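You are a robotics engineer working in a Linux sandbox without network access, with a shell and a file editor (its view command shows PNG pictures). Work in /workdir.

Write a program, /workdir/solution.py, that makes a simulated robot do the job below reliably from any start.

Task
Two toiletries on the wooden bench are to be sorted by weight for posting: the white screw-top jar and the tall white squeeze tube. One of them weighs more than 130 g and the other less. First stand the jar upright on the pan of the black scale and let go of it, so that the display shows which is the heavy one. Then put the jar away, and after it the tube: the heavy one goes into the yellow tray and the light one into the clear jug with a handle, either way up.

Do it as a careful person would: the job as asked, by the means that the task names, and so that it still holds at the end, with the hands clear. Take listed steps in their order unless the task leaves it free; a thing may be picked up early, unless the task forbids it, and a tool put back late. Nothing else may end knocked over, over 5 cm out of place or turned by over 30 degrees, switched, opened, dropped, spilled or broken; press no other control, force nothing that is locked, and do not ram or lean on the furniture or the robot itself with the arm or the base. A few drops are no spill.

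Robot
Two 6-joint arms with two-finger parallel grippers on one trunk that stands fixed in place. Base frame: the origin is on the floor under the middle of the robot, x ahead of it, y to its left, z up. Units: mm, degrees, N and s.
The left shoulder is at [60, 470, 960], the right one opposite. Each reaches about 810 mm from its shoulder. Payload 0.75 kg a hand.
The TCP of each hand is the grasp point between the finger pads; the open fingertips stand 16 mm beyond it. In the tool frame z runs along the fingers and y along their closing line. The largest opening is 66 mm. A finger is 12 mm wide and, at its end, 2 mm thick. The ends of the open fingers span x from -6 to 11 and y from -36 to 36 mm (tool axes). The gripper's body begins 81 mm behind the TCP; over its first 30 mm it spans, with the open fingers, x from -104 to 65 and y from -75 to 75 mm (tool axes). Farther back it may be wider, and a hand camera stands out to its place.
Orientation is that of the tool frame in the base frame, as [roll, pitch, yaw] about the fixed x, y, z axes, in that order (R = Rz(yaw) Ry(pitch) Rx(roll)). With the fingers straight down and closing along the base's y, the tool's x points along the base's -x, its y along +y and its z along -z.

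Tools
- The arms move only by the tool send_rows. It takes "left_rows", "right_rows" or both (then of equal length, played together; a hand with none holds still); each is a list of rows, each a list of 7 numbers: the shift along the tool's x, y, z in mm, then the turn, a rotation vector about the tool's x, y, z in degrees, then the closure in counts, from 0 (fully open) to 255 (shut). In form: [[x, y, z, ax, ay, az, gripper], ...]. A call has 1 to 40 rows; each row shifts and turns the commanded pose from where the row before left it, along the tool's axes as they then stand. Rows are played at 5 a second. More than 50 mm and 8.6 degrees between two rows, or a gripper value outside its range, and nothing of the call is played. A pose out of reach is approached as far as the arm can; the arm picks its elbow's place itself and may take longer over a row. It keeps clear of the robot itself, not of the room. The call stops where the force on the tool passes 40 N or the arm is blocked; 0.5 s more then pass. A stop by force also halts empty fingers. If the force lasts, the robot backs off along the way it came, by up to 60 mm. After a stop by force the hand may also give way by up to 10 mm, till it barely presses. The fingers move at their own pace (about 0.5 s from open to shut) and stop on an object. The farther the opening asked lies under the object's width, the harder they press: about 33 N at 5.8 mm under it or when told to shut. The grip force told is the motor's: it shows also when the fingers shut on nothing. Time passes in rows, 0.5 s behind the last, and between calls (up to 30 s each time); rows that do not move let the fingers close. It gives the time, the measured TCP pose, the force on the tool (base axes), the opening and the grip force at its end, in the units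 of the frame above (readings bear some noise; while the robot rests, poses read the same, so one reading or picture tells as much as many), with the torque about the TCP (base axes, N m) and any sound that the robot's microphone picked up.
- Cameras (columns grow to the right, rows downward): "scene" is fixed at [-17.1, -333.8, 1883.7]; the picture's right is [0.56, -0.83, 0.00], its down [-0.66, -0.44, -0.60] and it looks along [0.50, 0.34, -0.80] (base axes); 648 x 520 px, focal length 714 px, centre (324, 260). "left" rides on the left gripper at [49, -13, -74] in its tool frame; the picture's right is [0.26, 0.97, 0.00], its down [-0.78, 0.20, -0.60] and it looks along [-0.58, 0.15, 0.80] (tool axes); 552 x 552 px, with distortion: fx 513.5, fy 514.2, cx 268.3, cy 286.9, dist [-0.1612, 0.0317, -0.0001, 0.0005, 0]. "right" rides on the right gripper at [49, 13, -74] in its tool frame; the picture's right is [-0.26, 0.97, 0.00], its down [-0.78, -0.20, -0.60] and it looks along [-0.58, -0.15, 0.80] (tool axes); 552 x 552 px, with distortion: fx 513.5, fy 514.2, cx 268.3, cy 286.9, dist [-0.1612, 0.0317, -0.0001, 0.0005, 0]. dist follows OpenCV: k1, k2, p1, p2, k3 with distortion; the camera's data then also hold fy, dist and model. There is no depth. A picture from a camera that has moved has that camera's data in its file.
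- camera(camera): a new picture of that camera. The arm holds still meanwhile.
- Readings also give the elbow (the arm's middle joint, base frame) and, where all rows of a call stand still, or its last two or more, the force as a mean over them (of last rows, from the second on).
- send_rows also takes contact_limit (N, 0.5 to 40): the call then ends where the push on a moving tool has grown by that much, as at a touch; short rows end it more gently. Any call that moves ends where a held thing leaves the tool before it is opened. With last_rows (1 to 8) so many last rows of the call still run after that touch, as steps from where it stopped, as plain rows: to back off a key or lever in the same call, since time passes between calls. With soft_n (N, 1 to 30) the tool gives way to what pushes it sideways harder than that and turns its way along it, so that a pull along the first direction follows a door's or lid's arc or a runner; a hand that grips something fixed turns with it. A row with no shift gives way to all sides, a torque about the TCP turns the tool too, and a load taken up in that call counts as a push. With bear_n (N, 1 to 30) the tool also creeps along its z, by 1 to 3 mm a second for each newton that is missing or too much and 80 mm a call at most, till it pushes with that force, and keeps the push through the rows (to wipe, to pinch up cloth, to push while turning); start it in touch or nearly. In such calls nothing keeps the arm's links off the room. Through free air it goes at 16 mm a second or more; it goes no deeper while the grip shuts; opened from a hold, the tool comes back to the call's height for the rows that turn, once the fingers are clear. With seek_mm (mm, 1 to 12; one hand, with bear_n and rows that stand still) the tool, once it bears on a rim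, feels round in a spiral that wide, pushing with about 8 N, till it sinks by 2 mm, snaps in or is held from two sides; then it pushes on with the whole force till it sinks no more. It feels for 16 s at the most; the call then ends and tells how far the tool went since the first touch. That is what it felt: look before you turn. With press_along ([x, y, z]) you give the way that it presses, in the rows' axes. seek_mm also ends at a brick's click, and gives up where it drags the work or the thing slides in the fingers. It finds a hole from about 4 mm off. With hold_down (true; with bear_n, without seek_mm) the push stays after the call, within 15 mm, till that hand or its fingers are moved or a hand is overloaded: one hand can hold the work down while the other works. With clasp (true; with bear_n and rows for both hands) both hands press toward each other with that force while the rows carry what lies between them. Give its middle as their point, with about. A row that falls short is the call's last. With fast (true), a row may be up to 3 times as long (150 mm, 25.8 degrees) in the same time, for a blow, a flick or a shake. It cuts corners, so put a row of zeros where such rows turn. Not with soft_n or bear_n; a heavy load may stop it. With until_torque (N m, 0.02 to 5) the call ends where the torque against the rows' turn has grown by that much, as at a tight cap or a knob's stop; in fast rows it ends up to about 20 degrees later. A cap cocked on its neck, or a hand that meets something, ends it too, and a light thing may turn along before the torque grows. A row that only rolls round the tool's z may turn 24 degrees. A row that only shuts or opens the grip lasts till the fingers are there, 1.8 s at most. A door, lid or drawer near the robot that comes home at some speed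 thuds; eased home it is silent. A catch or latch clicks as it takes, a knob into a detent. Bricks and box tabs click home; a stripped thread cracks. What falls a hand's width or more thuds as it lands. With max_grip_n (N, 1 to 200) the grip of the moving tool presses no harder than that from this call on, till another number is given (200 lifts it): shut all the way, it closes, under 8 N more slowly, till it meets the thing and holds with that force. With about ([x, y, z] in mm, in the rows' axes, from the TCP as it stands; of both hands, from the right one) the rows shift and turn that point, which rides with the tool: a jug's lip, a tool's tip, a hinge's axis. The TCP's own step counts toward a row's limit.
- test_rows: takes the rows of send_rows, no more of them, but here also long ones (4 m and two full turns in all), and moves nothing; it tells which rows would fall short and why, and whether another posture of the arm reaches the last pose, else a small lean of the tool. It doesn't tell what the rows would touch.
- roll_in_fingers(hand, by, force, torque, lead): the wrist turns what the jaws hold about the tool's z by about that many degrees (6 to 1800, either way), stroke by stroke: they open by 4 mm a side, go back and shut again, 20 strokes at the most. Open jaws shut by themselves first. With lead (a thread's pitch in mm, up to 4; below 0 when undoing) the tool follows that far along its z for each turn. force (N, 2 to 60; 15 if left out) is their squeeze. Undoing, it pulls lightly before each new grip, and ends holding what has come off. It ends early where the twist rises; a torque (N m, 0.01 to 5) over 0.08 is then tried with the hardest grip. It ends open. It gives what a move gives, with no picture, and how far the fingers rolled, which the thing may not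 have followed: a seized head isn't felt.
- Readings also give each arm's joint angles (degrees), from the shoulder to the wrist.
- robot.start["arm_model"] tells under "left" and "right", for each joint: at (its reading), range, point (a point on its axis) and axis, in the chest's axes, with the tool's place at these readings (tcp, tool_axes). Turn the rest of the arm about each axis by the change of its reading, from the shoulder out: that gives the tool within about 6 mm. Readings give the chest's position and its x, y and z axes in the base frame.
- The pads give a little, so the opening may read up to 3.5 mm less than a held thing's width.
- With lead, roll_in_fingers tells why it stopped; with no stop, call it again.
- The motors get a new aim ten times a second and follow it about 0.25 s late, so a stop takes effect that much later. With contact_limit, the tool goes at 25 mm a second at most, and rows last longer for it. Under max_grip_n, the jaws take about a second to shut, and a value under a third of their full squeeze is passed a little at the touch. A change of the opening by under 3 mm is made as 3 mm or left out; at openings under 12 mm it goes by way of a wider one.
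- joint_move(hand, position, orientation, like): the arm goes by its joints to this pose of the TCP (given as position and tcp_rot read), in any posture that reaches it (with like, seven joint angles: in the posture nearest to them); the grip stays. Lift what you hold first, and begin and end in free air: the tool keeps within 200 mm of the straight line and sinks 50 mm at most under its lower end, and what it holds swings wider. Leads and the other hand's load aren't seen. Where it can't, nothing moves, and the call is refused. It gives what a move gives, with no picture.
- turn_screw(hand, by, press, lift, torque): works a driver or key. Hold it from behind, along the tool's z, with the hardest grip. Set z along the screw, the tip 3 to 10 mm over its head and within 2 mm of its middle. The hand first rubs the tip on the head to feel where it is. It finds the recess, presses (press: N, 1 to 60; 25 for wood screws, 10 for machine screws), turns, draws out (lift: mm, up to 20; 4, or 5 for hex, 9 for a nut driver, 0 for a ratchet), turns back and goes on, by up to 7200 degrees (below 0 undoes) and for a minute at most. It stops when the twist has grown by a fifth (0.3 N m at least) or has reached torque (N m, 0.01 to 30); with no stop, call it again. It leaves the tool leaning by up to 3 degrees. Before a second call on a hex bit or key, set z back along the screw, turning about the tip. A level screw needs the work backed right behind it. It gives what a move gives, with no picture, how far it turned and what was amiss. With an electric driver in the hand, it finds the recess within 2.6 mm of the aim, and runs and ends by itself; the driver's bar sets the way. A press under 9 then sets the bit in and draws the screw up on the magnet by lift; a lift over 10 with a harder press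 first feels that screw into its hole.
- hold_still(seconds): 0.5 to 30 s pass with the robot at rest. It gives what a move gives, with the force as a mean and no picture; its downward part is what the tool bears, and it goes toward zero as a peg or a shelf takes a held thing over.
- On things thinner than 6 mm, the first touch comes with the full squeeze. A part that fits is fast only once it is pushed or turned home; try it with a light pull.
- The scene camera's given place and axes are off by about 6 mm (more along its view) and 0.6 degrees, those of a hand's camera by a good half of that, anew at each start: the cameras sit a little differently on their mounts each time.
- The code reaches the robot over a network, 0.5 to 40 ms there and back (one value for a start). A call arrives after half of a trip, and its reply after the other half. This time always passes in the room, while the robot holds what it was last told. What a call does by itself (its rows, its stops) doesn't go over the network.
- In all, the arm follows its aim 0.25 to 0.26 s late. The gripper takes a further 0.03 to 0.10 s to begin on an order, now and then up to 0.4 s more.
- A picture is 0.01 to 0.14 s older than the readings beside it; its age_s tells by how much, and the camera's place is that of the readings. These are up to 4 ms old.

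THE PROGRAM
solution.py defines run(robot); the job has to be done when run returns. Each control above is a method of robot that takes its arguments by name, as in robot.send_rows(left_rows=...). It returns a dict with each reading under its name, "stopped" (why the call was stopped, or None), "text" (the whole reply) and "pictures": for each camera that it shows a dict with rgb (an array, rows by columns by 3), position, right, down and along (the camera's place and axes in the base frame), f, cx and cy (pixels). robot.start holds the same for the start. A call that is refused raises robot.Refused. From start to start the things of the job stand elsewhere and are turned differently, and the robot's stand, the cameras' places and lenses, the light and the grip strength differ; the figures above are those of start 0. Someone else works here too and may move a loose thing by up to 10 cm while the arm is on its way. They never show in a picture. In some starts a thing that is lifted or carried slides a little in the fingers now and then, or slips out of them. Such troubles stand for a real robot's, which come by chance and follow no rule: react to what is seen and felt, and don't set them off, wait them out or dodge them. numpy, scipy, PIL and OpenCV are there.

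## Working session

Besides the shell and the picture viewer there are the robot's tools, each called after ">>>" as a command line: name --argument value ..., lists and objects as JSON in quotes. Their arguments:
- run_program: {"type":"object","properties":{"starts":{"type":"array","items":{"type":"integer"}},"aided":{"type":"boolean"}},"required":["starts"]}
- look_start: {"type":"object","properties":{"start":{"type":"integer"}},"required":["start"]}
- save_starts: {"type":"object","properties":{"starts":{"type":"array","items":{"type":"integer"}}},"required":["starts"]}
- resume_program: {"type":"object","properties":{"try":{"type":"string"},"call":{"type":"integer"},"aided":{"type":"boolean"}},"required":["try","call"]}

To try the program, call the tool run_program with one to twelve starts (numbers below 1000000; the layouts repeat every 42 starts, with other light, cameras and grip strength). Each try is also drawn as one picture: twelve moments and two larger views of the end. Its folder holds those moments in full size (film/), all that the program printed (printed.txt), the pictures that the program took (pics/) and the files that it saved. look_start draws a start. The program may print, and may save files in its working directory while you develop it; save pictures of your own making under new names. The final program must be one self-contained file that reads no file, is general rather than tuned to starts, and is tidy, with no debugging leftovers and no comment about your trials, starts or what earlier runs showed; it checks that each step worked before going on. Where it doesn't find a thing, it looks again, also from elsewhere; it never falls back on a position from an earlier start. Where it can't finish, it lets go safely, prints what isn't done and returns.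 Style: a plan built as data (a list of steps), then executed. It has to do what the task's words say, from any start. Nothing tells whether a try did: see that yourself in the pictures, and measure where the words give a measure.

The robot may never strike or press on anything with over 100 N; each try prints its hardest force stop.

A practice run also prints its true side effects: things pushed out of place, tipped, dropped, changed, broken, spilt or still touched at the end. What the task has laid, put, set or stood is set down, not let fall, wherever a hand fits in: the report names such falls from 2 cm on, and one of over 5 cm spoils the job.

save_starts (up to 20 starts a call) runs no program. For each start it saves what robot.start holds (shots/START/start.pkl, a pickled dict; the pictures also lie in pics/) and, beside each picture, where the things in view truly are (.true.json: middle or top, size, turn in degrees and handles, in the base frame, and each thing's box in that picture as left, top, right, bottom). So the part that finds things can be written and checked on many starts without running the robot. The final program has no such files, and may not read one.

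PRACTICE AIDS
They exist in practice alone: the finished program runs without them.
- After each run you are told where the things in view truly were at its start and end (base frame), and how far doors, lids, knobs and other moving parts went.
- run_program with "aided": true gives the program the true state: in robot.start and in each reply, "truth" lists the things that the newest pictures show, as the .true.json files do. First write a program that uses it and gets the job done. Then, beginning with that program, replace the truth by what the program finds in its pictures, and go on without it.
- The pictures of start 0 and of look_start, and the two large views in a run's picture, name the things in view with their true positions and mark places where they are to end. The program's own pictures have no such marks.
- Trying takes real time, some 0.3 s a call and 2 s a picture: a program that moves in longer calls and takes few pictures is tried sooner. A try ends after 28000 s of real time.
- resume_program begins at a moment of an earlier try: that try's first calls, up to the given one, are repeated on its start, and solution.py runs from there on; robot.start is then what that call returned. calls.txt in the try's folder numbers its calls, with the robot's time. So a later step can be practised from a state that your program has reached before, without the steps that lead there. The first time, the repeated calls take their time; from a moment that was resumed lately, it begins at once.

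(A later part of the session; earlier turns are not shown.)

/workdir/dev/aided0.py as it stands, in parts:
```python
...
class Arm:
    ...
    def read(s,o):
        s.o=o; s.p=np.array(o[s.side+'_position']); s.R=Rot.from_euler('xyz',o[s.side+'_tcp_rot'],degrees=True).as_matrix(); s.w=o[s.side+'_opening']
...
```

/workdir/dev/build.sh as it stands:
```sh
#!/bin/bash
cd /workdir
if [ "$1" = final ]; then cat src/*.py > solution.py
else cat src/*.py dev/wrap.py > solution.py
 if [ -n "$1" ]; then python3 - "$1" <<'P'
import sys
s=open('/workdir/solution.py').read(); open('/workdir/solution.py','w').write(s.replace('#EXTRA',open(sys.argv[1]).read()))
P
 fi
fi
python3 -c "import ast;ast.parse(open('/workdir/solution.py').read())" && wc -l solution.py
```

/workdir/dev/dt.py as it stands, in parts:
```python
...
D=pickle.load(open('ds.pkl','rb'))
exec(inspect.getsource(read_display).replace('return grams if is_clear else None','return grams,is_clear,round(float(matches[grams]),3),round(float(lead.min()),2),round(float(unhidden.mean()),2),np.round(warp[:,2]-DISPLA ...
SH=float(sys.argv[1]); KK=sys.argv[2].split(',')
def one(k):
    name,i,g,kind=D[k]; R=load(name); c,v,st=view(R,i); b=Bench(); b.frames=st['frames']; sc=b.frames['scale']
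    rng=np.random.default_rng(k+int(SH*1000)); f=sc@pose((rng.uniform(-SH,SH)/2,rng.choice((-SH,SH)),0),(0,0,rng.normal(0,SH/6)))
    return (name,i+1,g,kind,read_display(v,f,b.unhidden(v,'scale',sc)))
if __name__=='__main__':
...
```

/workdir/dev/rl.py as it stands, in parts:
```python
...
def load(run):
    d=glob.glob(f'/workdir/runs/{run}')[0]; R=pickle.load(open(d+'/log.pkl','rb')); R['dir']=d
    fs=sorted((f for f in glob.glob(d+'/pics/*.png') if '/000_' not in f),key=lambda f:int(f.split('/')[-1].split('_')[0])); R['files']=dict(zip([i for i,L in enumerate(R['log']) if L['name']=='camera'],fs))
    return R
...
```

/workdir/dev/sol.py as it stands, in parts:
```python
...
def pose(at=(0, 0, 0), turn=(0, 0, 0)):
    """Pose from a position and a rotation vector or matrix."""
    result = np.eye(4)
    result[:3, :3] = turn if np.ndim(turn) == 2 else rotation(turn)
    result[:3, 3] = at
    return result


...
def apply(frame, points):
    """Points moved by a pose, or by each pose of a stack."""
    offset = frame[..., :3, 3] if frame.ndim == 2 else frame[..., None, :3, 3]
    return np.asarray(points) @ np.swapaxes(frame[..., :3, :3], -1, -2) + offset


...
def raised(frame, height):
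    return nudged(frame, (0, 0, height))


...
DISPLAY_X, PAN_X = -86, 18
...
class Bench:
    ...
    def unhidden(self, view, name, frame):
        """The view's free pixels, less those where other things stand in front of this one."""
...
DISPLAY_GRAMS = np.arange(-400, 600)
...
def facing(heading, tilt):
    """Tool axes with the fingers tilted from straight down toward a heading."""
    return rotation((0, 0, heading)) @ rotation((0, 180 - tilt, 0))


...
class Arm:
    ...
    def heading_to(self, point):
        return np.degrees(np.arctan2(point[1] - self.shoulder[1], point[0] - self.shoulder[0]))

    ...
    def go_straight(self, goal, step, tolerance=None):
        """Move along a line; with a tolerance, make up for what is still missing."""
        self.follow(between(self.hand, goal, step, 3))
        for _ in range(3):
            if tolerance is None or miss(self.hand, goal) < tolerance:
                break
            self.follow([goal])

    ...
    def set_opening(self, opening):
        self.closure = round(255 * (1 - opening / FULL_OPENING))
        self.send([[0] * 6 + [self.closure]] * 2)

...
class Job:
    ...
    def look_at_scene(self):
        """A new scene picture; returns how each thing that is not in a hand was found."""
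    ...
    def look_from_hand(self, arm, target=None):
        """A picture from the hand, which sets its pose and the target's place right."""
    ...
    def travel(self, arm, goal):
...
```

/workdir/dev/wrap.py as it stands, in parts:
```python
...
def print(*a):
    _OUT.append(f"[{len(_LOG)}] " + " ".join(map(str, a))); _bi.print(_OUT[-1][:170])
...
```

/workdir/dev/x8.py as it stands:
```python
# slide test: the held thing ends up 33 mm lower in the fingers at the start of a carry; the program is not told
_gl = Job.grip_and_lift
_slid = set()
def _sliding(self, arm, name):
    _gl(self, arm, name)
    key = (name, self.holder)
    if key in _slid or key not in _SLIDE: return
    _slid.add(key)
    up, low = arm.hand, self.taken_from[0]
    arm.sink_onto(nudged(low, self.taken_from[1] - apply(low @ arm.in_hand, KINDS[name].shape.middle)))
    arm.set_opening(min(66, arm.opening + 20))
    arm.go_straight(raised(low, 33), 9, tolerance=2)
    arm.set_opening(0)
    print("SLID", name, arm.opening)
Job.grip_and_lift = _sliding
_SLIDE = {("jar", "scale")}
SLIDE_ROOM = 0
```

```bash
cd /workdir/dev && python3 - <<'E'
s=open('dt.py').read()
s=s.replace("'return grams if is_clear else None','return grams,is_clear,round(float(matches[grams]),3)","'return int(DISPLAY_GRAMS[best]) if is_clear else None','return int(DISPLAY_GRAMS[best]),is_clear,round(float(matches[best]),3)").replace("b.unhidden(v,'scale',sc)))","b.unhidden(v,'scale',sc),130))")
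open('dt.py','w').write(s)
import pickle,collections; D=pickle.load(open('ds.pkl','rb')); print(collections.Counter((d[3],d[2]) for d in D))
E
python3 dt.py 0 read; python3 dt.py 10 read
cd .. && cat > dev/x9.py <<'E'
# tare test: the tare key is pressed once while the jar stands on the scale; the program is not told
_weigh = Job.weigh
_tared = []
def _taring(self, name, other):
    if not _tared:
        _tared.append(1)
        arm = self.arms[1]
        key = apply(self.bench.frames["scale"], (DISPLAY_X, -55, 18))
        start = pose(key + (0, 0, 45), facing(arm.heading_to(key), 15))
        self.travel(arm, raised(start, 70)); self.look_at_scene(); self.look_from_hand(arm)
        arm.set_opening(0)
        arm.go_straight(start, 6, tolerance=2)
        arm.go_straight(raised(start, -22), 3, tolerance=2)
        arm.go_straight(raised(start, -36), 2)
        arm.go_straight(raised(start, 70), 9); arm.set_opening(66)
    _weigh(self, name, other)
Job.weigh = _taring
E
cat > dev/x10.py <<'E'
# light jar test: readings with the jar on the pan are lowered by 60 g
_read_scale = Job.read_scale
def _low(self, limit):
    grams = _read_scale(self, limit)
    return grams - 60 if grams > 150 else grams
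Job.read_scale = _low
E
dev/build.sh /workdir/dev/x9.py
```

```text
Counter({('zero', 0): 224, ('scene', 161): 118, ('read', 161): 118, ('insp', 161): 24, ('scene', 119): 2, ('read', 119): 2, ('insp', 119): 1})
[(('read', 119, 119), 1), (('read', 119, None), 1), (('read', 161, 161), 61), (('read', 161, None), 57)]
wrong side, best first:
   022_start107 43 161 read (-396, np.False_, 0.693, 0.18, 1.0, array([105.,   0.], dtype=float32), array([0.18, 1.42], dtype=float32))
   019_start43 40 161 read (1, np.False_, 0.691, 0.14, 1.0, array([92.,  1.], dtype=float32), array([0.05, 1.42], dtype=float32))
   022_start106 41 161 read (-385, np.False_, 0.69, 0.16, 1.0, array([78., -1.], dtype=float32), array([0.4 , 1.44], dtype=float32))
   026_start123 39 161 read (-305, np.False_, 0.689, 0.16, 1.0, array([80., -0.], dtype=float32), array([0.39, 1.43], dtype=float32))
   017_start33 39 161 read (-385, np.False_, 0.685, 0.2, 1.0, array([79., -0.], dtype=float32), array([0.4 , 1.43], dtype=float32))
right: match pct [0.92 0.97 0.97 0.98 0.98] lead [0.76 0.87 0.92 0.96 1.01] shift [ 1.  2. 10.]
[(('read', 119, 119), 1), (('read', 119, None), 1), (('read', 161, 161), 45), (('read', 161, None), 73)]
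wrong side, best first:
   017_start0 40 161 read (-61, np.False_, 0.859, 0.64, 1.0, array([-16.,   3.], dtype=float32), array([0.91, 0.98], dtype=float32))
   026_start116 46 161 read (-61, np.False_, 0.83, 0.42, 1.0, array([-20.,   9.], dtype=float32), array([0.96, 0.98], dtype=float32))
   022_start102 47 161 read (-61, np.False_, 0.758, 0.56, 1.0, array([-19.,   4.], dtype=float32), array([0.98, 1.01], dtype=float32))
   021_start54 45 161 read (-41, np.False_, 0.738, 0.35, 1.0, array([-23., -12.], dtype=float32), array([1.02, 1.03], dtype=float32))
   026_start118 45 161 read (-261, np.False_, 0.731, 0.26, 1.0, array([18., 10.], dtype=float32), array([1.02, 1.01], dtype=float32))
right: match pct [0.89 0.95 0.97 0.98 0.98] lead [0.39 0.83 0.89 0.95 1.01] shift [19. 22. 23.]
1980 solution.py
```

>>> run_program --starts '[136,126,129]'

```text
start 136: the program ran to its end; ended at 164 s after 121 calls; force stops 0; side effects: none; picture: runs/035_start136/film.png
truly, at the start (base frame, mm): vitamin jar middle [410.0, -50.0, 951.0], turned 90.0 degrees; dosing scale pan top [598.0, 20.0, 918.0], turned -90.0 degrees; pocket finds tray inside top [520.0, -180.0, 904.0], turned -180.0 degrees; hand cream tube middle [400.0, 90.0, 990.0], turned 90.0 degrees; measuring jug middle [520.0, 198.0, 963.0], turned 90.0 degrees; door key middle [340.0, 460.0, 901.0], turned 130.0 degrees; coin middle [340.0, 520.0, 901.0], turned 90.0 degrees; coat button middle [340.0, 590.0, 902.0], turned 90.0 degrees; sorting bench right drawer middle [499.0, 437.0, 781.0], slid to 0.0 (shut 0.0, open 336.0); ultraviolet steriliser start button middle [662.0, 390.0, 918.0], slid to -0.0 (shut 0.0, open 3.0); pocket finds tray middle [520.0, -180.0, 920.0], turned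 -180.0 degrees; toothbrush middle [564.0, 732.0, 906.0], turned -158.0 degrees
truly, at the end (base frame, mm): vitamin jar middle [541.0, -181.0, 955.0], turned 65.0 degrees; dosing scale pan top [598.0, 20.0, 918.0], turned -90.0 degrees; pocket finds tray inside top [520.0, -180.0, 904.0], turned -180.0 degrees; hand cream tube middle [525.0, 226.0, 994.0], turned 151.0 degrees; measuring jug middle [520.0, 198.0, 963.0], turned 90.0 degrees; coat button middle [340.0, 590.0, 902.0], turned 90.0 degrees; coin middle [340.0, 520.0, 901.0], turned 90.0 degrees; clothes peg middle [328.0, 899.0, 905.0], turned 101.0 degrees; clothes peg jaw middle [338.0, 899.0, 905.0], turned to -0.0 degrees (shut 0.0, open 20.0); door key middle [340.0, 460.0, 901.0], turned 130.0 degrees; clothes peg jaw middle [338.0, 999.0, 905.0], turned to -0.0 degrees (shut 0.0, open 20.0)
truly, parts that move: sorting bench right drawer slides from 0 (shut) to 336 (open) mm: 0 at the start, 0 to 0 on the way, 0 at the end; ultraviolet steriliser start button slides from 0 (shut) to 3 (open) mm: -0 at the start, -0 to -0 on the way, -0 at the end; clothes peg jaw turns from 0 (shut) to 20 (open) degrees: -0 at the start, -0 to -0 on the way, -0 at the end; clothes peg jaw turns from 0 (shut) to 20 (open) degrees: -0 at the start, -0 to -0 on the way, -0 at the end; dosing scale tare button slides from 0 (shut) to 2 (open) mm: -0 at the start, -0 to -0 on the way, -0 at the end; sorting bench far right drawer slides from 0 (shut) to 336 (open) mm: 0 at the start, 0 to 0 on the way, 0 at the end; clothes peg jaw turns from 0 (shut) to 20 (open) degrees: -0 at the start, -0 to -0 on the way, -0 at the end; travel soap case lid turns from 0 (shut) to 120 (open) degrees: -0 at the start, -0 to -0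 on the way, -0 at the end
[36] Setback at 'read the jar's weight': the right arm finds no free way
[44] The scale shows 161 g with the jar.
[121] Done: the jar is in the tray, the tube is in the jug

start 126: the program ran to its end; ended at 273 s after 207 calls; force stops 0; side effects: dosing scale tare was pressed out of turn; picture: runs/035_start126/film.png
truly, at the start (base frame, mm): vitamin jar middle [410.0, -150.0, 951.0], turned 90.0 degrees; dosing scale pan top [598.0, -80.0, 918.0], turned -90.0 degrees; pocket finds tray inside top [520.0, -280.0, 904.0], turned -180.0 degrees; hand cream tube middle [400.0, -10.0, 990.0], turned 90.0 degrees; measuring jug middle [520.0, 98.0, 963.0], turned 90.0 degrees; coat button middle [340.0, 490.0, 902.0], turned 90.0 degrees; coin middle [340.0, 420.0, 901.0], turned 90.0 degrees; door key middle [340.0, 360.0, 901.0], turned 130.0 degrees; vitamin jar lid middle [410.0, -150.0, 998.0], turned 90.0 degrees; pocket finds tray middle [520.0, -280.0, 920.0], turned -180.0 degrees; toothbrush middle [564.0, 632.0, 906.0], turned -158.0 degrees; clothes peg middle [328.0, 799.0, 905.0], turned 101.0 degrees; clothes peg jaw middle [338.0, 799.0, 905.0], turned to -0.0 degrees (shut 0.0, open 20.0); hot towel cabinet power button middle [637.0, 640.0, 927.0], slid to -0.0 (shut 0.0, open 3.0); sorting bench right drawer middle [499.0, 337.0, 781.0], slid to 0.0 (shut 0.0, open 336.0)
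truly, at the end (base frame, mm): vitamin jar middle [524.0, -278.0, 955.0], turned 69.0 degrees; dosing scale pan top [598.0, -80.0, 918.0], turned -90.0 degrees; hand cream tube middle [526.0, 122.0, 994.0], turned 140.0 degrees; measuring jug middle [520.0, 98.0, 963.0], turned 90.0 degrees; clothes peg middle [328.0, 799.0, 905.0], turned 101.0 degrees; clothes peg jaw middle [338.0, 799.0, 905.0], turned to -0.0 degrees (shut 0.0, open 20.0); clothes peg middle [328.0, 899.0, 905.0], turned 95.0 degrees; clothes peg jaw middle [338.0, 899.0, 905.0], turned to -0.0 degrees (shut 0.0, open 20.0); coat button middle [340.0, 490.0, 902.0], turned 90.0 degrees; lint roller middle [400.0, 920.0, 926.0], turned 100.0 degrees; coin middle [340.0, 420.0, 901.0], turned 90.0 degrees; clothes peg jaw middle [338.0, 999.0, 905.0], turned to -0.0 degrees (shut 0.0, open 20.0)
truly, parts that move: clothes peg jaw turns from 0 (shut) to 20 (open) degrees: -0 at the start, -0 to -0 on the way, -0 at the end; hot towel cabinet power button slides from 0 (shut) to 3 (open) mm: -0 at the start, -0 to -0 on the way, -0 at the end; sorting bench right drawer slides from 0 (shut) to 336 (open) mm: 0 at the start, 0 to 0 on the way, 0 at the end; clothes peg jaw turns from 0 (shut) to 20 (open) degrees: -0 at the start, -0 to -0 on the way, -0 at the end; clothes peg jaw turns from 0 (shut) to 20 (open) degrees: -0 at the start, -0 to -0 on the way, -0 at the end; clothes peg jaw turns from 0 (shut) to 20 (open) degrees: -0 at the start, -0 to -0 on the way, -0 at the end; dosing scale tare button slides from 0 (shut) to 2 (open) mm: -0 at the start, -0 to 2 on the way, -0 at the end; sorting bench far right drawer slides from 0 (shut) to 336 (open) mm: 0 at the start, 0 to 0 on the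 way, 0 at the end
[52] The scale shows 0 g with the jar.
[89] The scale shows -161 g without it.
[127] The scale shows 0 g with the jar.
[207] Done: the jar is in the tray, the tube is in the jug

start 129: the program ran to its end; ended at 174 s after 123 calls; force stops 0; side effects: none; picture: runs/035_start129/film.png
truly, at the start (base frame, mm): vitamin jar middle [460.0, -50.0, 951.0], turned 90.0 degrees; dosing scale pan top [648.0, 20.0, 918.0], turned -90.0 degrees; pocket finds tray inside top [570.0, -180.0, 904.0], turned -180.0 degrees; hand cream tube middle [450.0, 90.0, 990.0], turned 90.0 degrees; measuring jug middle [570.0, 198.0, 963.0], turned 90.0 degrees; door key middle [390.0, 460.0, 901.0], turned 130.0 degrees; coin middle [390.0, 520.0, 901.0], turned 90.0 degrees; coat button middle [390.0, 590.0, 902.0], turned 90.0 degrees
truly, at the end (base frame, mm): vitamin jar middle [593.0, -180.0, 955.0], turned 102.0 degrees; dosing scale pan top [648.0, 20.0, 918.0], turned -90.0 degrees; pocket finds tray inside top [570.0, -180.0, 904.0], turned -180.0 degrees; hand cream tube middle [569.0, 224.0, 994.0], turned 145.0 degrees; measuring jug middle [570.0, 198.0, 963.0], turned 90.0 degrees
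truly, parts that move: dosing scale tare button slides from 0 (shut) to 2 (open) mm: -0 at the start, -0 to -0 on the way, -0 at the end; sorting bench far right drawer slides from 0 (shut) to 336 (open) mm: 0 at the start, 0 to 0 on the way, 0 at the end; travel soap case lid turns from 0 (shut) to 120 (open) degrees: -0 at the start, -0 to -0 on the way, -0 at the end; hand vacuum power button slides from 0 (shut) to 2 (open) mm: -0 at the start, -0 to -0 on the way, -0 at the end; mending chest ribbon drawer slides from 0 (shut) to 125 (open) mm: 0 at the start, 0 to 0 on the way, 0 at the end; mending chest elastic drawer slides from 0 (shut) to 125 (open) mm: 0 at the start, 0 to 0 on the way, 0 at the end; mending chest thimbles drawer slides from 0 (shut) to 125 (open) mm: 0 at the start, 0 to 0 on the way, 0 at the end; ultraviolet steriliser start button slides from 0 (shut) to 3 (open) mm: -0 at the start, -0 to -0 on the way, -0 at the end
[37] Setback at 'read the jar's weight': the right arm finds no free way
[45] The scale shows 161 g with the jar.
[123] Done: the jar is in the tray, the tube is in the jug
```

```bash
cd /workdir && dev/build.sh /workdir/dev/x8.py
```

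```text
1980 solution.py
```

>>> run_program --starts '[120,114,121]'

```text
start 120: the program ran to its end; ended at 496 s after 280 calls; force stops 0; side effects: none; picture: runs/036_start120/film.png
truly, at the start (base frame, mm): vitamin jar middle [410.0, -100.0, 951.0], turned 90.0 degrees; dosing scale pan top [598.0, -30.0, 918.0], turned -90.0 degrees; pocket finds tray inside top [520.0, -230.0, 904.0], turned -180.0 degrees; hand cream tube middle [400.0, 40.0, 990.0], turned 90.0 degrees; measuring jug middle [520.0, 148.0, 963.0], turned 90.0 degrees; coin middle [340.0, 470.0, 901.0], turned 90.0 degrees; door key middle [340.0, 410.0, 901.0], turned 130.0 degrees; coat button middle [340.0, 540.0, 902.0], turned 90.0 degrees; vitamin jar lid middle [410.0, -100.0, 998.0], turned 90.0 degrees; dosing scale tare button middle [494.0, -85.0, 919.0], slid to -0.0 (shut 0.0, open 2.0); pocket finds tray middle [520.0, -230.0, 920.0], turned -180.0 degrees; toothbrush middle [564.0, 682.0, 906.0], turned -158.0 degrees; sorting bench right drawer middle [499.0, 387.0, 781.0], slid to 0.0 (shut 0.0, open 336.0)
truly, at the end (base frame, mm): vitamin jar middle [547.0, -232.0, 955.0], turned 26.0 degrees; dosing scale pan top [603.0, -29.0, 918.0], turned -88.0 degrees; pocket finds tray inside top [524.0, -234.0, 904.0], turned -179.0 degrees; hand cream tube middle [521.0, 174.0, 994.0], turned 145.0 degrees; measuring jug middle [520.0, 148.0, 963.0], turned 90.0 degrees; coin middle [340.0, 470.0, 901.0], turned 90.0 degrees; door key middle [340.0, 410.0, 901.0], turned 130.0 degrees
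truly, parts that move: dosing scale tare button slides from 0 (shut) to 2 (open) mm: -0 at the start, -0 to -0 on the way, -0 at the end; sorting bench right drawer slides from 0 (shut) to 336 (open) mm: 0 at the start, 0 to 0 on the way, 0 at the end; sorting bench far right drawer slides from 0 (shut) to 336 (open) mm: 0 at the start, 0 to 0 on the way, 0 at the end; travel soap case lid turns from 0 (shut) to 120 (open) degrees: -0 at the start, -0 to -0 on the way, -0 at the end; hand vacuum power button slides from 0 (shut) to 2 (open) mm: -0 at the start, -0 to -0 on the way, -0 at the end; mending chest elastic drawer slides from 0 (shut) to 125 (open) mm: 0 at the start, 0 to 0 on the way, 0 at the end; mending chest ribbon drawer slides from 0 (shut) to 125 (open) mm: 0 at the start, 0 to 0 on the way, 0 at the end; ultraviolet steriliser start button slides from 0 (shut) to 3 (open) mm: -0 at the start, -0 to -0 on the way, -0 at the end
[40] SLID jar 42.9
[59] Setback at 'stand the jar on the scale': the jar hangs askew in the fingers
[76] Setback at 'stand the jar on the scale': the right arm stopped in row 1 (right hand): the held thing left the tool; the commanded pose is now the measured one
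[117] The scale shows 161 g with the jar.
[216] Setback at 'see that both are where they belong': the tube is nowhere to be seen
[226] Setback at 'see that both are where they belong': the tube is nowhere to be seen
[249] Setback at 'see that both are where they belong': no hand can get at the tube
[255] Setback at 'see that both are where they belong': no hand can get at the tube
[261] Setback at 'see that both are where they belong': no hand can get at the tube
[267] Setback at 'see that both are where they belong': no hand can get at the tube
[273] Setback at 'see that both are where they belong': no hand can get at the tube
[279] Setback at 'see that both are where they belong': no hand can get at the tube
[280] Not done: see that both are where they belong

start 114: the program ran to its end; ended at 286 s after 236 calls; force stops 0; side effects: none; picture: runs/036_start114/film.png
truly, at the start (base frame, mm): vitamin jar middle [410.0, -150.0, 951.0], turned 90.0 degrees; dosing scale pan top [598.0, -80.0, 918.0], turned -90.0 degrees; pocket finds tray inside top [520.0, -280.0, 904.0], turned -180.0 degrees; hand cream tube middle [400.0, -10.0, 990.0], turned 90.0 degrees; measuring jug middle [520.0, 98.0, 963.0], turned 90.0 degrees; coat button middle [340.0, 490.0, 902.0], turned 90.0 degrees; coin middle [340.0, 420.0, 901.0], turned 90.0 degrees; door key middle [340.0, 360.0, 901.0], turned 130.0 degrees; vitamin jar lid middle [410.0, -150.0, 998.0], turned 90.0 degrees; pocket finds tray middle [520.0, -280.0, 920.0], turned -180.0 degrees; toothbrush middle [564.0, 632.0, 906.0], turned -158.0 degrees; hot towel cabinet power button middle [637.0, 640.0, 927.0], slid to -0.0 (shut 0.0, open 3.0); sorting bench right drawer middle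 [499.0, 337.0, 781.0], slid to 0.0 (shut 0.0, open 336.0)
truly, at the end (base frame, mm): vitamin jar middle [522.0, -281.0, 955.0], turned 99.0 degrees; dosing scale pan top [601.0, -80.0, 918.0], turned -89.0 degrees; pocket finds tray inside top [520.0, -280.0, 904.0], turned -180.0 degrees; hand cream tube middle [519.0, 125.0, 994.0], turned 134.0 degrees; measuring jug middle [520.0, 98.0, 963.0], turned 90.0 degrees; coat button middle [340.0, 490.0, 902.0], turned 90.0 degrees; coin middle [340.0, 420.0, 901.0], turned 90.0 degrees; door key middle [340.0, 360.0, 901.0], turned 130.0 degrees
truly, parts that move: hot towel cabinet power button slides from 0 (shut) to 3 (open) mm: -0 at the start, -0 to -0 on the way, -0 at the end; sorting bench right drawer slides from 0 (shut) to 336 (open) mm: 0 at the start, 0 to 0 on the way, 0 at the end; dosing scale tare button slides from 0 (shut) to 2 (open) mm: -0 at the start, -0 to -0 on the way, -0 at the end; sorting bench far right drawer slides from 0 (shut) to 336 (open) mm: 0 at the start, 0 to 0 on the way, 0 at the end; travel soap case lid turns from 0 (shut) to 120 (open) degrees: -0 at the start, -0 to -0 on the way, -0 at the end; mending chest elastic drawer slides from 0 (shut) to 125 (open) mm: 0 at the start, 0 to 0 on the way, 0 at the end; ultraviolet steriliser start button slides from 0 (shut) to 3 (open) mm: -0 at the start, -0 to -0 on the way, -0 at the end; mending chest ribbon drawer slides from 0 (shut) to 125 (open) mm: 0 at the start, 0 to 0 on the way, 0 at the end
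[34] SLID jar 43.7
[58] Setback at 'stand the jar on the scale': the jar hangs askew in the fingers
[162] The scale shows 161 g with the jar.
[236] Done: the jar is in the tray, the tube is in the jug

start 121: the program ran to its end; ended at 331 s after 244 calls; force stops 0; side effects: none; picture: runs/036_start121/film.png
truly, at the start (base frame, mm): vitamin jar middle [410.0, -50.0, 951.0], turned 90.0 degrees; dosing scale pan top [598.0, 20.0, 918.0], turned -90.0 degrees; pocket finds tray inside top [520.0, -180.0, 904.0], turned -180.0 degrees; hand cream tube middle [400.0, 90.0, 990.0], turned 90.0 degrees; measuring jug middle [520.0, 198.0, 963.0], turned 90.0 degrees; door key middle [340.0, 460.0, 901.0], turned 130.0 degrees; coin middle [340.0, 520.0, 901.0], turned 90.0 degrees; coat button middle [340.0, 590.0, 902.0], turned 90.0 degrees; sorting bench right drawer middle [499.0, 437.0, 781.0], slid to 0.0 (shut 0.0, open 336.0); ultraviolet steriliser start button middle [662.0, 390.0, 918.0], slid to -0.0 (shut 0.0, open 3.0); pocket finds tray middle [520.0, -180.0, 920.0], turned -180.0 degrees; toothbrush middle [564.0, 732.0, 906.0], turned -158.0 degrees
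truly, at the end (base frame, mm): vitamin jar middle [523.0, -179.0, 955.0], turned 141.0 degrees; dosing scale pan top [598.0, 20.0, 918.0], turned -90.0 degrees; pocket finds tray inside top [520.0, -180.0, 904.0], turned 180.0 degrees; hand cream tube middle [523.0, 218.0, 994.0], turned 150.0 degrees; measuring jug middle [520.0, 198.0, 963.0], turned 90.0 degrees
truly, parts that move: sorting bench right drawer slides from 0 (shut) to 336 (open) mm: 0 at the start, 0 to 0 on the way, 0 at the end; ultraviolet steriliser start button slides from 0 (shut) to 3 (open) mm: -0 at the start, -0 to -0 on the way, -0 at the end; dosing scale tare button slides from 0 (shut) to 2 (open) mm: -0 at the start, -0 to -0 on the way, -0 at the end; sorting bench far right drawer slides from 0 (shut) to 336 (open) mm: 0 at the start, 0 to 0 on the way, 0 at the end; travel soap case lid turns from 0 (shut) to 120 (open) degrees: -0 at the start, -0 to -0 on the way, -0 at the end; hand vacuum power button slides from 0 (shut) to 2 (open) mm: -0 at the start, -0 to -0 on the way, -0 at the end; mending chest elastic drawer slides from 0 (shut) to 125 (open) mm: 0 at the start, 0 to 0 on the way, 0 at the end; mending chest ribbon drawer slides from 0 (shut) to 125 (open) mm: 0 at the start, 0 to 0 on the way, 0 at the end
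[38] SLID jar 42.5
[61] The scale shows -12 g with the jar.
[98] The scale shows -173 g without it.
[140] The scale shows -12 g with the jar.
[202] Setback at 'put the tube away': the tube slid in the fingers
[244] Done: the jar is in the tray, the tube is in the jug
```

```bash
cd /workdir; ls; ls dev; ls tries 2>/dev/null | tail -20; wc -l src/*
```

```text
dev
pics
runs
shots
solution.py
src
start0
aided0.py
build.sh
c1.py
c2.py
cal.pkl
cams.pkl
d1.py
d2.py
d3.py
d4.py
disp.pkl
display_old.py
ds.pkl
ds.py
dt.pkl
dt.py
ev.py
f1.py
f1s.py
f2.py
f3.py
f3s.py
f4.py
final_v1.py
font.txt
fr.py
fr2.py
g1.py
g2.py
g3.py
g4.py
g5.py
ih.py
ih2.py
ih3.py
ih4.py
ih5.py
ih6.py
j1.py
j2.py
j3.py
kin.py
l1.py
l2.py
lib.py
m1.png
m2.png
m2.py
med_left.npy
med_right.npy
mont.py
mp.py
mv.py
o1.py
o2.py
o3.py
p1.py
p10.py
p2.py
p3.py
p4.py
p5.py
p6.py
p7.py
p8.py
p9.py
pm.py
rl.py
rp.py
s1.py
s2.py
s3.py
s4.py
s5.py
sol.py
src_008
src_bak_1
src_bak_2
src_bak_3
src_bak_4
t1.py
t2.py
t3.py
t4.py
t5.py
t6.py
t7.py
t8.py
t9.py
tab.py
v0.py
w1.py
w2.py
w3.py
wrap.py
x1.py
x10.py
x2.py
x3.py
x4.py
x5.py
x6.py
x7.py
x8.py
x9.py
  112 src/10_head.py
  151 src/20_shapes.py
  222 src/30_view.py
  276 src/40_bench.py
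  113 src/45_display.py
  232 src/50_arm.py
  262 src/60_plan.py
  561 src/70_job.py
 1929 total
```

```bash
cd /workdir; cat src/10_head.py src/40_bench.py
```

```text
"""Weigh the jar on the scale, then sort the jar and the tube into the tray and the jug.

Things are found by fitting their outlines to edges in the pictures. The scene camera
sets the frame in which they are kept; each hand camera tells how far its hand truly
is from its readings. Poses are 4 x 4 matrices, lengths mm and angles degrees.
"""
from dataclasses import dataclass, field
from functools import cached_property, lru_cache
from itertools import islice, product
from typing import Callable

import cv2
import numpy as np
from scipy.ndimage import distance_transform_edt
from scipy.spatial.transform import Rotation

LIMIT_G = 130
BENCH_Z = 900.0
BENCH_AREA = ((280, -620), (840, 620))
SHOULDERS = {"left": np.array([60.0, 470, 960]), "right": np.array([60.0, -470, 960])}


class Setback(Exception):
    """Something did not go as planned; the step may be tried again."""


class NoGrasp(Setback):
    """No hand can take the thing where it is."""


class Askew(Setback):
    """The held thing has shifted in the fingers, and it cannot be seen how."""


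# ---------------------------------------------------------------- geometry

def rotation(vector):
    return cv2.Rodrigues(np.radians(np.asarray(vector, float)))[0]


def rotation_vector(matrix):
    return Rotation.from_matrix(matrix[:3, :3]).as_rotvec(degrees=True)


def pose(at=(0, 0, 0), turn=(0, 0, 0)):
    """Pose from a position and a rotation vector or matrix."""
    result = np.eye(4)
    result[:3, :3] = turn if np.ndim(turn) == 2 else rotation(turn)
    result[:3, 3] = at
    return result


def inverse(frame):
    return pose(-frame[:3, :3].T @ frame[:3, 3], frame[:3, :3].T)


def apply(frame, points):
    """Points moved by a pose, or by each pose of a stack."""
    offset = frame[..., :3, 3] if frame.ndim == 2 else frame[..., None, :3, 3]
    return np.asarray(points) @ np.swapaxes(frame[..., :3, :3], -1, -2) + offset


def nudged(frame, shift=(0, 0, 0), turn=(0, 0, 0)):
    """The pose shifted, and turned about its own origin, in the outer frame's axes."""
    return pose(frame[:3, 3] + shift, rotation(turn) @ frame[:3, :3])


def turned_about(frame, point, turn):
    return pose(point, turn) @ pose(-point) @ frame


def raised(frame, height):
    return nudged(frame, (0, 0, height))


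def distance(first, second):
    return float(np.linalg.norm(first[:3, 3] - second[:3, 3]))


def miss(hand, goal):
    """Distance from the goal, counting most along the line on which the fingers close."""
    return float(np.linalg.norm(apply(inverse(goal), hand[:3, 3]) * (0.6, 1, 0.6)))


def difference(first, second):
    """The shift and the turn that nudge the first pose onto the second."""
    return np.r_[second[:3, 3] - first[:3, 3], rotation_vector(second @ inverse(first))]


def between(first, second, step_mm, step_deg):
    """Evenly spaced poses after the first, up to and including the second."""
    shift, turn = np.split(difference(first, second), 2)
    count = int(max(np.linalg.norm(shift) / step_mm, np.linalg.norm(turn) / step_deg)) + 1
    return [nudged(first, shift * k / count, turn * k / count) for k in range(1, count + 1)]


def grid(low, high, step):
    axes = [np.arange(a, b + step / 2, step) for a, b in zip(low, high)]
    return np.stack(np.meshgrid(*axes), -1).reshape(-1, len(axes))


def walk(loop, step):
    """Evenly spaced points on a closed polygon, and its direction at each."""
    legs = np.roll(loop, -1, 0) - loop
    lengths = np.linalg.norm(legs, axis=1)
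    starts = np.r_[0, np.cumsum(lengths)]
    marks = np.arange(step / 2, starts[-1], step)
    leg = np.searchsorted(starts, marks, side="right") - 1
    directions = legs[leg] / lengths[leg, None]
    return loop[leg] + directions * (marks - starts[leg])[:, None], directions


# ---------------------------------------------------------------- finding things

FOUND = 0.47


def is_upright(frame):
    return frame[2, 2] > 0.97


def is_lying(frame):
    return abs(frame[2, 2]) < 0.3


def rosette(*radii):
    """The middle and eight spots on a circle of each radius."""
    return np.vstack([np.zeros((1, 3))] + [ring(0, radius)[::4] for radius in radii])


@dataclass
class Sighting:
    frame: np.ndarray
    support: float
    visible: float
    likeness: float

    @property
    def score(self):
        return self.support * self.visible ** 0.25 * min(1.0, 0.3 + self.likeness)


def best_of(sightings):
    return max(sightings, key=lambda s: s.score, default=Sighting(None, 0, 0, 0))


class Bench:
    """Where the things of the job were last seen; a thing in a hand is left out."""

    def __init__(self):
        self.frames = {}
        self.first_frames = {}

    def middle(self, name):
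        return apply(self.frames[name], KINDS[name].shape.middle)

    def over(self, holder, spots):
        """Which of these spots (x, y) lie over the floor of the scale, the tray or the jug."""
        frame = self.frames[holder]
        local = (spots - frame[:2, 3]) @ frame[:2, :2]
        return (np.abs(local) < np.array(KINDS[holder].floor_size) / 2).all(-1)

    def holds(self, holder, name):
        """Whether the thing stands on the scale's pan, or is in the tray or the jug."""
        if holder == "scale":
            on_pan = apply(inverse(self.frames[holder]), self.frames[name][:3, 3])[:2] - (PAN_X, 0)
            return is_upright(self.frames[name]) and np.abs(on_pan).max() < 52
        return bool(self.over(holder, self.middle(name)[:2]))

    def lies_against(self, holder, name):
        points = apply(inverse(self.frames[holder]) @ self.frames[name], KINDS[name].shape.skin)
        is_near = KINDS[holder].shape.gaps(points).min() < 10
        return is_near and is_lying(self.frames[name]) and not self.holds(holder, name)

    def ground(self, name, spots):
        """Height of what the thing would rest on at these spots."""
        heights = np.full(spots.shape[:-1], BENCH_Z)
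        if KINDS[name].lying is not None:
            for holder in self.frames:
                heights[self.over(holder, spots)] = BENCH_Z + KINDS[holder].floor
        return heights

    def settle(self, name, frame):
        """Note a thing that was let go in this pose as resting on what is below."""
        if is_upright(frame):
            frame = pose(frame[:3, 3], rotation_vector(frame) * (0, 0, 1))
        lowest = apply(frame, KINDS[name].shape.skin)[:, 2].min()
        self.frames[name] = raised(frame, self.ground(name, frame[None, :2, 3])[0] - lowest)

    def laid(self, name, frame):
        """A fallen thing's pose, tipped and lowered till it rests on what is below."""
        kind, heading = KINDS[name], np.degrees(np.arctan2(frame[1, 2], frame[0, 2]))
        level = pose(apply(frame, kind.shape.middle), (0, 0, heading))
        centred = pose(turn=kind.lying[:3, :3]) @ pose(-kind.shape.middle)
        poses = np.array([level @ pose(turn=(0, tip, 0)) @ centred for tip in range(-14, 15)])
        points = apply(poses, kind.shape.skin[::5])
        lifts = (self.ground(name, points[..., :2]) - points[..., 2]).max(1)
        return raised(poses[lifts.argmin()], lifts.min())

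    def gaps(self, points, without=None):
        """Distance of each point from the nearest thing."""
        gaps = np.full(points.shape[:-1], 70.0)
        for name, frame in self.frames.items():
            if name != without:
                gaps = np.minimum(gaps, KINDS[name].shape.gaps(apply(inverse(frame), points)))
        return gaps

    def unhidden(self, view, name, frame):
        """The view's free pixels, less those where other things stand in front of this one."""
        free = view.free.copy()
        eye, middle = view.camera[:2, 3], apply(frame, KINDS[name].shape.middle)[:2]
        for other, other_frame in self.frames.items():
            if other == name or KINDS[other].height < 50 or self.over(other, middle):
                continue
            nearer = np.linalg.norm(self.middle(other)[:2] - eye) < np.linalg.norm(middle - eye)
            if nearer or KINDS[name].height < 50:
                view.cover(free, KINDS[other].shape, other_frame, 1)
        return free

    def likeness(self, view, name):
        """How much each pixel looks like the thing; what has not changed elsewhere does not."""
        colour = view.colours[KINDS[name].colour]
        if view.changed is None or name not in self.first_frames:
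            return colour
        unchanged = 1 - view.changed
        view.cover(unchanged, KINDS[name].shape, self.first_frames[name], 2)
        return colour * (1 - unchanged)

    def judge(self, view, name, frame):
        kind, free = KINDS[name], self.unhidden(view, name, frame)
        seen = inverse(view.camera) @ frame
        support, visible = view.support(kind.shape, seen, free)
        inner = view.project(apply(seen, 0.75 * kind.shape.skin[::17] + 0.25 * kind.shape.middle))
        inner = inner[sample(free, inner) > 0]
        likeness = sample(self.likeness(view, name), inner).mean() if len(inner) else 0
        return Sighting(frame, support, visible, float(likeness))

    def shows(self, view, name):
        """Whether the picture bears out the thing's noted pose."""
        return self.judge(view, name, self.frames[name]).support > 0.3

    def belies(self, scene, name):
        """Whether the scene camera has a good view of the thing's place, and nothing new is there."""
        sighting = self.judge(scene, name, self.frames[name])
        return name in self.first_frames and sighting.visible > 0.6 and sighting.likeness < 0.2

    def refine(self, view, name, frame):
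        """Move a guessed pose until the outline lies on the picture's edges."""
        shape, to_camera = KINDS[name].shape, inverse(view.camera)
        middle = apply(frame, shape.middle)
        zoom = max(1, round(view.focal / np.linalg.norm(middle - view.camera[:3, 3])))
        lean = 0.01 if frame[2, 2] > 0.9999 else 3

        def moved(x):
            return nudged(turned_about(frame, middle, x[2:]), (x[0], x[1], 0))

        term = Term(view, shape, lambda x: to_camera @ moved(x), self.unhidden(view, name, frame))
        change = fit([term], (10, 10, lean, lean, 15), (5 * zoom, 4 * zoom, 3 * zoom, 2, 2))
        return self.judge(view, name, moved(change * (1, 1, lean > 1, lean > 1, 1)))

    def end_for_end(self, view, name, frame):
        """The best sighting of a lying thing near this pose, with its ends either way round."""
        middle = apply(frame, KINDS[name].shape.middle)
        along = frame[:3, 2] * (1, 1, 0)
        guesses = [nudged(turned_about(frame, middle, (0, 0, yaw)), shift * along)
                   for shift, yaw in product((0, -10, 10, -20, 20), (0, 180))]
        return best_of(self.refine(view, name, self.laid(name, guess)) for guess in guesses)

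    def best_turned(self, view, name, frame):
        """The pose turned about the vertical to where it fits the picture best."""
        kind, free, to_camera = KINDS[name], self.unhidden(view, name, frame), inverse(view.camera)
        turned = [nudged(frame, turn=(0, 0, yaw)) for yaw in range(0, 360, 10)]
        scores = [view.support(kind.shape, to_camera @ f, free)[0] + kind.front * f[0, 0] for f in turned]
        return turned[np.argmax(scores)]

    def sweep(self, view, name, area, rests):
        """The likeliest poses of a thing anywhere in the area, in any of these resting poses."""
        kind, to_camera = KINDS[name], inverse(view.camera)
        spots = grid(*area, kind.search_step)
        spots = np.c_[spots, self.ground(name, spots)]
        middles = apply(to_camera, spots + (0, 0, apply(rests[0], kind.shape.middle)[2]))
        colour = self.likeness(view, name) * view.free
        keep = sample(cv2.blur(colour, (15, 15)), view.project(middles)) > 0.2
        if not keep.any():
            return []
        spots = spots[keep]
        step_px = kind.search_step * view.focal / np.median(middles[keep, 2])
        edges = view.soft_edges(np.clip(0.6 * step_px, 1.2, 8))
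        scores = np.zeros((len(spots), len(rests)))
        tiles = np.unique(spots[:, :2] // 120, axis=0, return_inverse=True)[1].ravel()
        for tile, (k, rest) in product(range(tiles.max() + 1), enumerate(rests)):
            members = spots[tiles == tile]
            seen = to_camera @ pose(members.mean(0)) @ rest
            points, _, normals = view.outline(kind.shape, seen, 2 * kind.search_step)
            if len(points):
                shifts = ((members - members.mean(0)) @ to_camera[:3, :3].T)[:, None]
                inner = 0.6 * points[::4] + 0.4 * kind.shape.middle
                likeness = sample(colour, view.project(apply(seen, inner) + shifts)).mean(1)
                rim = sample(edges, view.project(apply(seen, points) + shifts))
                support = (rim * doubled(normals)).sum(2).mean(1)
                scores[tiles == tile, k] = support * np.minimum(1, 0.3 + likeness)
        return [pose(spots[i]) @ rests[scores[i].argmax()]
                for i in peaks(spots, scores.max(1), 16, 8)]

    def leaning_in_jug(self, view, name):
        """The likeliest poses of the tube leaning in the jug, either way up."""
        kind, guesses = KINDS[name], []
        floor = self.frames["jug"][:3, 3] + (0, 0, KINDS["jug"].floor)
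        for foot, top, yaw, end in product(rosette(20), rosette(30), kind.yaws,
                                           (np.eye(4), kind.upended)):
            lean = np.degrees(np.cross((0, 0, 1), top - foot) / 125) + (0.9, 0, 0)
            guesses.append(pose(floor + foot, lean) @ pose(turn=(0, 0, yaw)) @ end)
        to_camera = inverse(view.camera)
        guesses.sort(key=lambda f: -view.support(kind.shape, to_camera @ f, view.free)[0])
        return guesses[:6]

    def collides(self, name, frame):
        points = apply(frame, KINDS[name].shape.skin[::7])
        points = points[points[:, 2] > points[:, 2].min() + 10]
        return np.mean(self.gaps(points, without=name) < 3) > 0.06

    def search(self, view, name):
        """The best sighting anywhere on the bench: standing, or else fallen over."""
        kind = KINDS[name]

        def refined(guesses):
            sightings = sorted((self.refine(view, name, guess) for guess in guesses),
                               key=lambda s: -s.score)
            return [s for s in sightings[:5] if not self.collides(name, s.frame)]

        standing = [pose(turn=(0, 0, yaw)) for yaw in kind.yaws]
        best = best_of(self.refine(view, name, self.best_turned(view, name, s.frame))
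                       for s in refined(self.sweep(view, name, BENCH_AREA, standing))[:3])
        if best.score < 0.7 and kind.lying is not None and name in self.first_frames:
            lying = [pose(turn=(0, 0, yaw)) @ kind.lying for yaw in range(0, 360, 12)]
            best = best_of([best, *(self.end_for_end(view, name, s.frame)
                                    for s in refined(self.sweep(view, name, BENCH_AREA, lying))[:2])])
            if kind.upended is not None and "jug" in self.frames:
                best = best_of([best, *refined(self.leaning_in_jug(view, name))])
        nearby = [] if best.frame is None else [nudged(best.frame, shift) for shift in rosette(6)]
        return best_of([best, *refined(nearby)])

    def calibrate(self, view):
        """Set the camera's pose right along with the things' places, from their known sizes."""
        names = list(self.frames)

        def camera(x):
            return nudged(view.camera, x[:3], x[3:6])

        def placed(name, x):
            ahead, aside, yaw = x[6:].reshape(-1, 3)[names.index(name)]
            return nudged(self.frames[name], (ahead, aside, 0), (0, 0, yaw))

        def term(name):
            return Term(view, KINDS[name].shape, lambda x: inverse(camera(x)) @ placed(name, x),
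                        self.unhidden(view, name, self.frames[name]))

        spreads = np.r_[6, 6, 6, 0.6, 0.6, 0.6, np.tile((25, 25, 10), len(names))]
        x = fit([term(name) for name in names], spreads, (4, 3, 3, 2, 2, 2))
        view.camera, self.frames = camera(x), {name: placed(name, x) for name in names}

    def update(self, view, name):
        """Look for a thing; tell whether it is "still", "moved", "hidden" or "lost"."""
        old = self.frames.get(name)
        as_was = stay = best = best_of([])
        if old is not None:
            as_was = self.judge(view, name, old)
            if as_was.visible < 0.25:
                return "hidden"
            stay = self.refine(view, name, old)
            if stay.support < 0.55 and KINDS[name].upended is not None and self.holds("jug", name):
                stay = best_of([stay, *(self.refine(view, name, f) for f in self.leaning_in_jug(view, name))])
            best = stay
        if stay.support < 0.55 or stay.likeness < 0.4:
            found = self.search(view, name)
            if found.score > max(FOUND, stay.score + 0.1):
                best = found
        if best.support + 0.2 * best.likeness < 0.47 or best.likeness < 0.3:
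            return "lost"
        if old is not None:
            shift = np.linalg.norm(apply(best.frame, KINDS[name].shape.middle) - self.middle(name))
            # The less there is to be seen, the more clearly a small move has to show.
            if shift < 5 or (shift < 20 and best.support - as_was.support < 0.8 - 0.7 * as_was.visible):
                return "still"
        self.frames[name] = best.frame
        return "moved"
```

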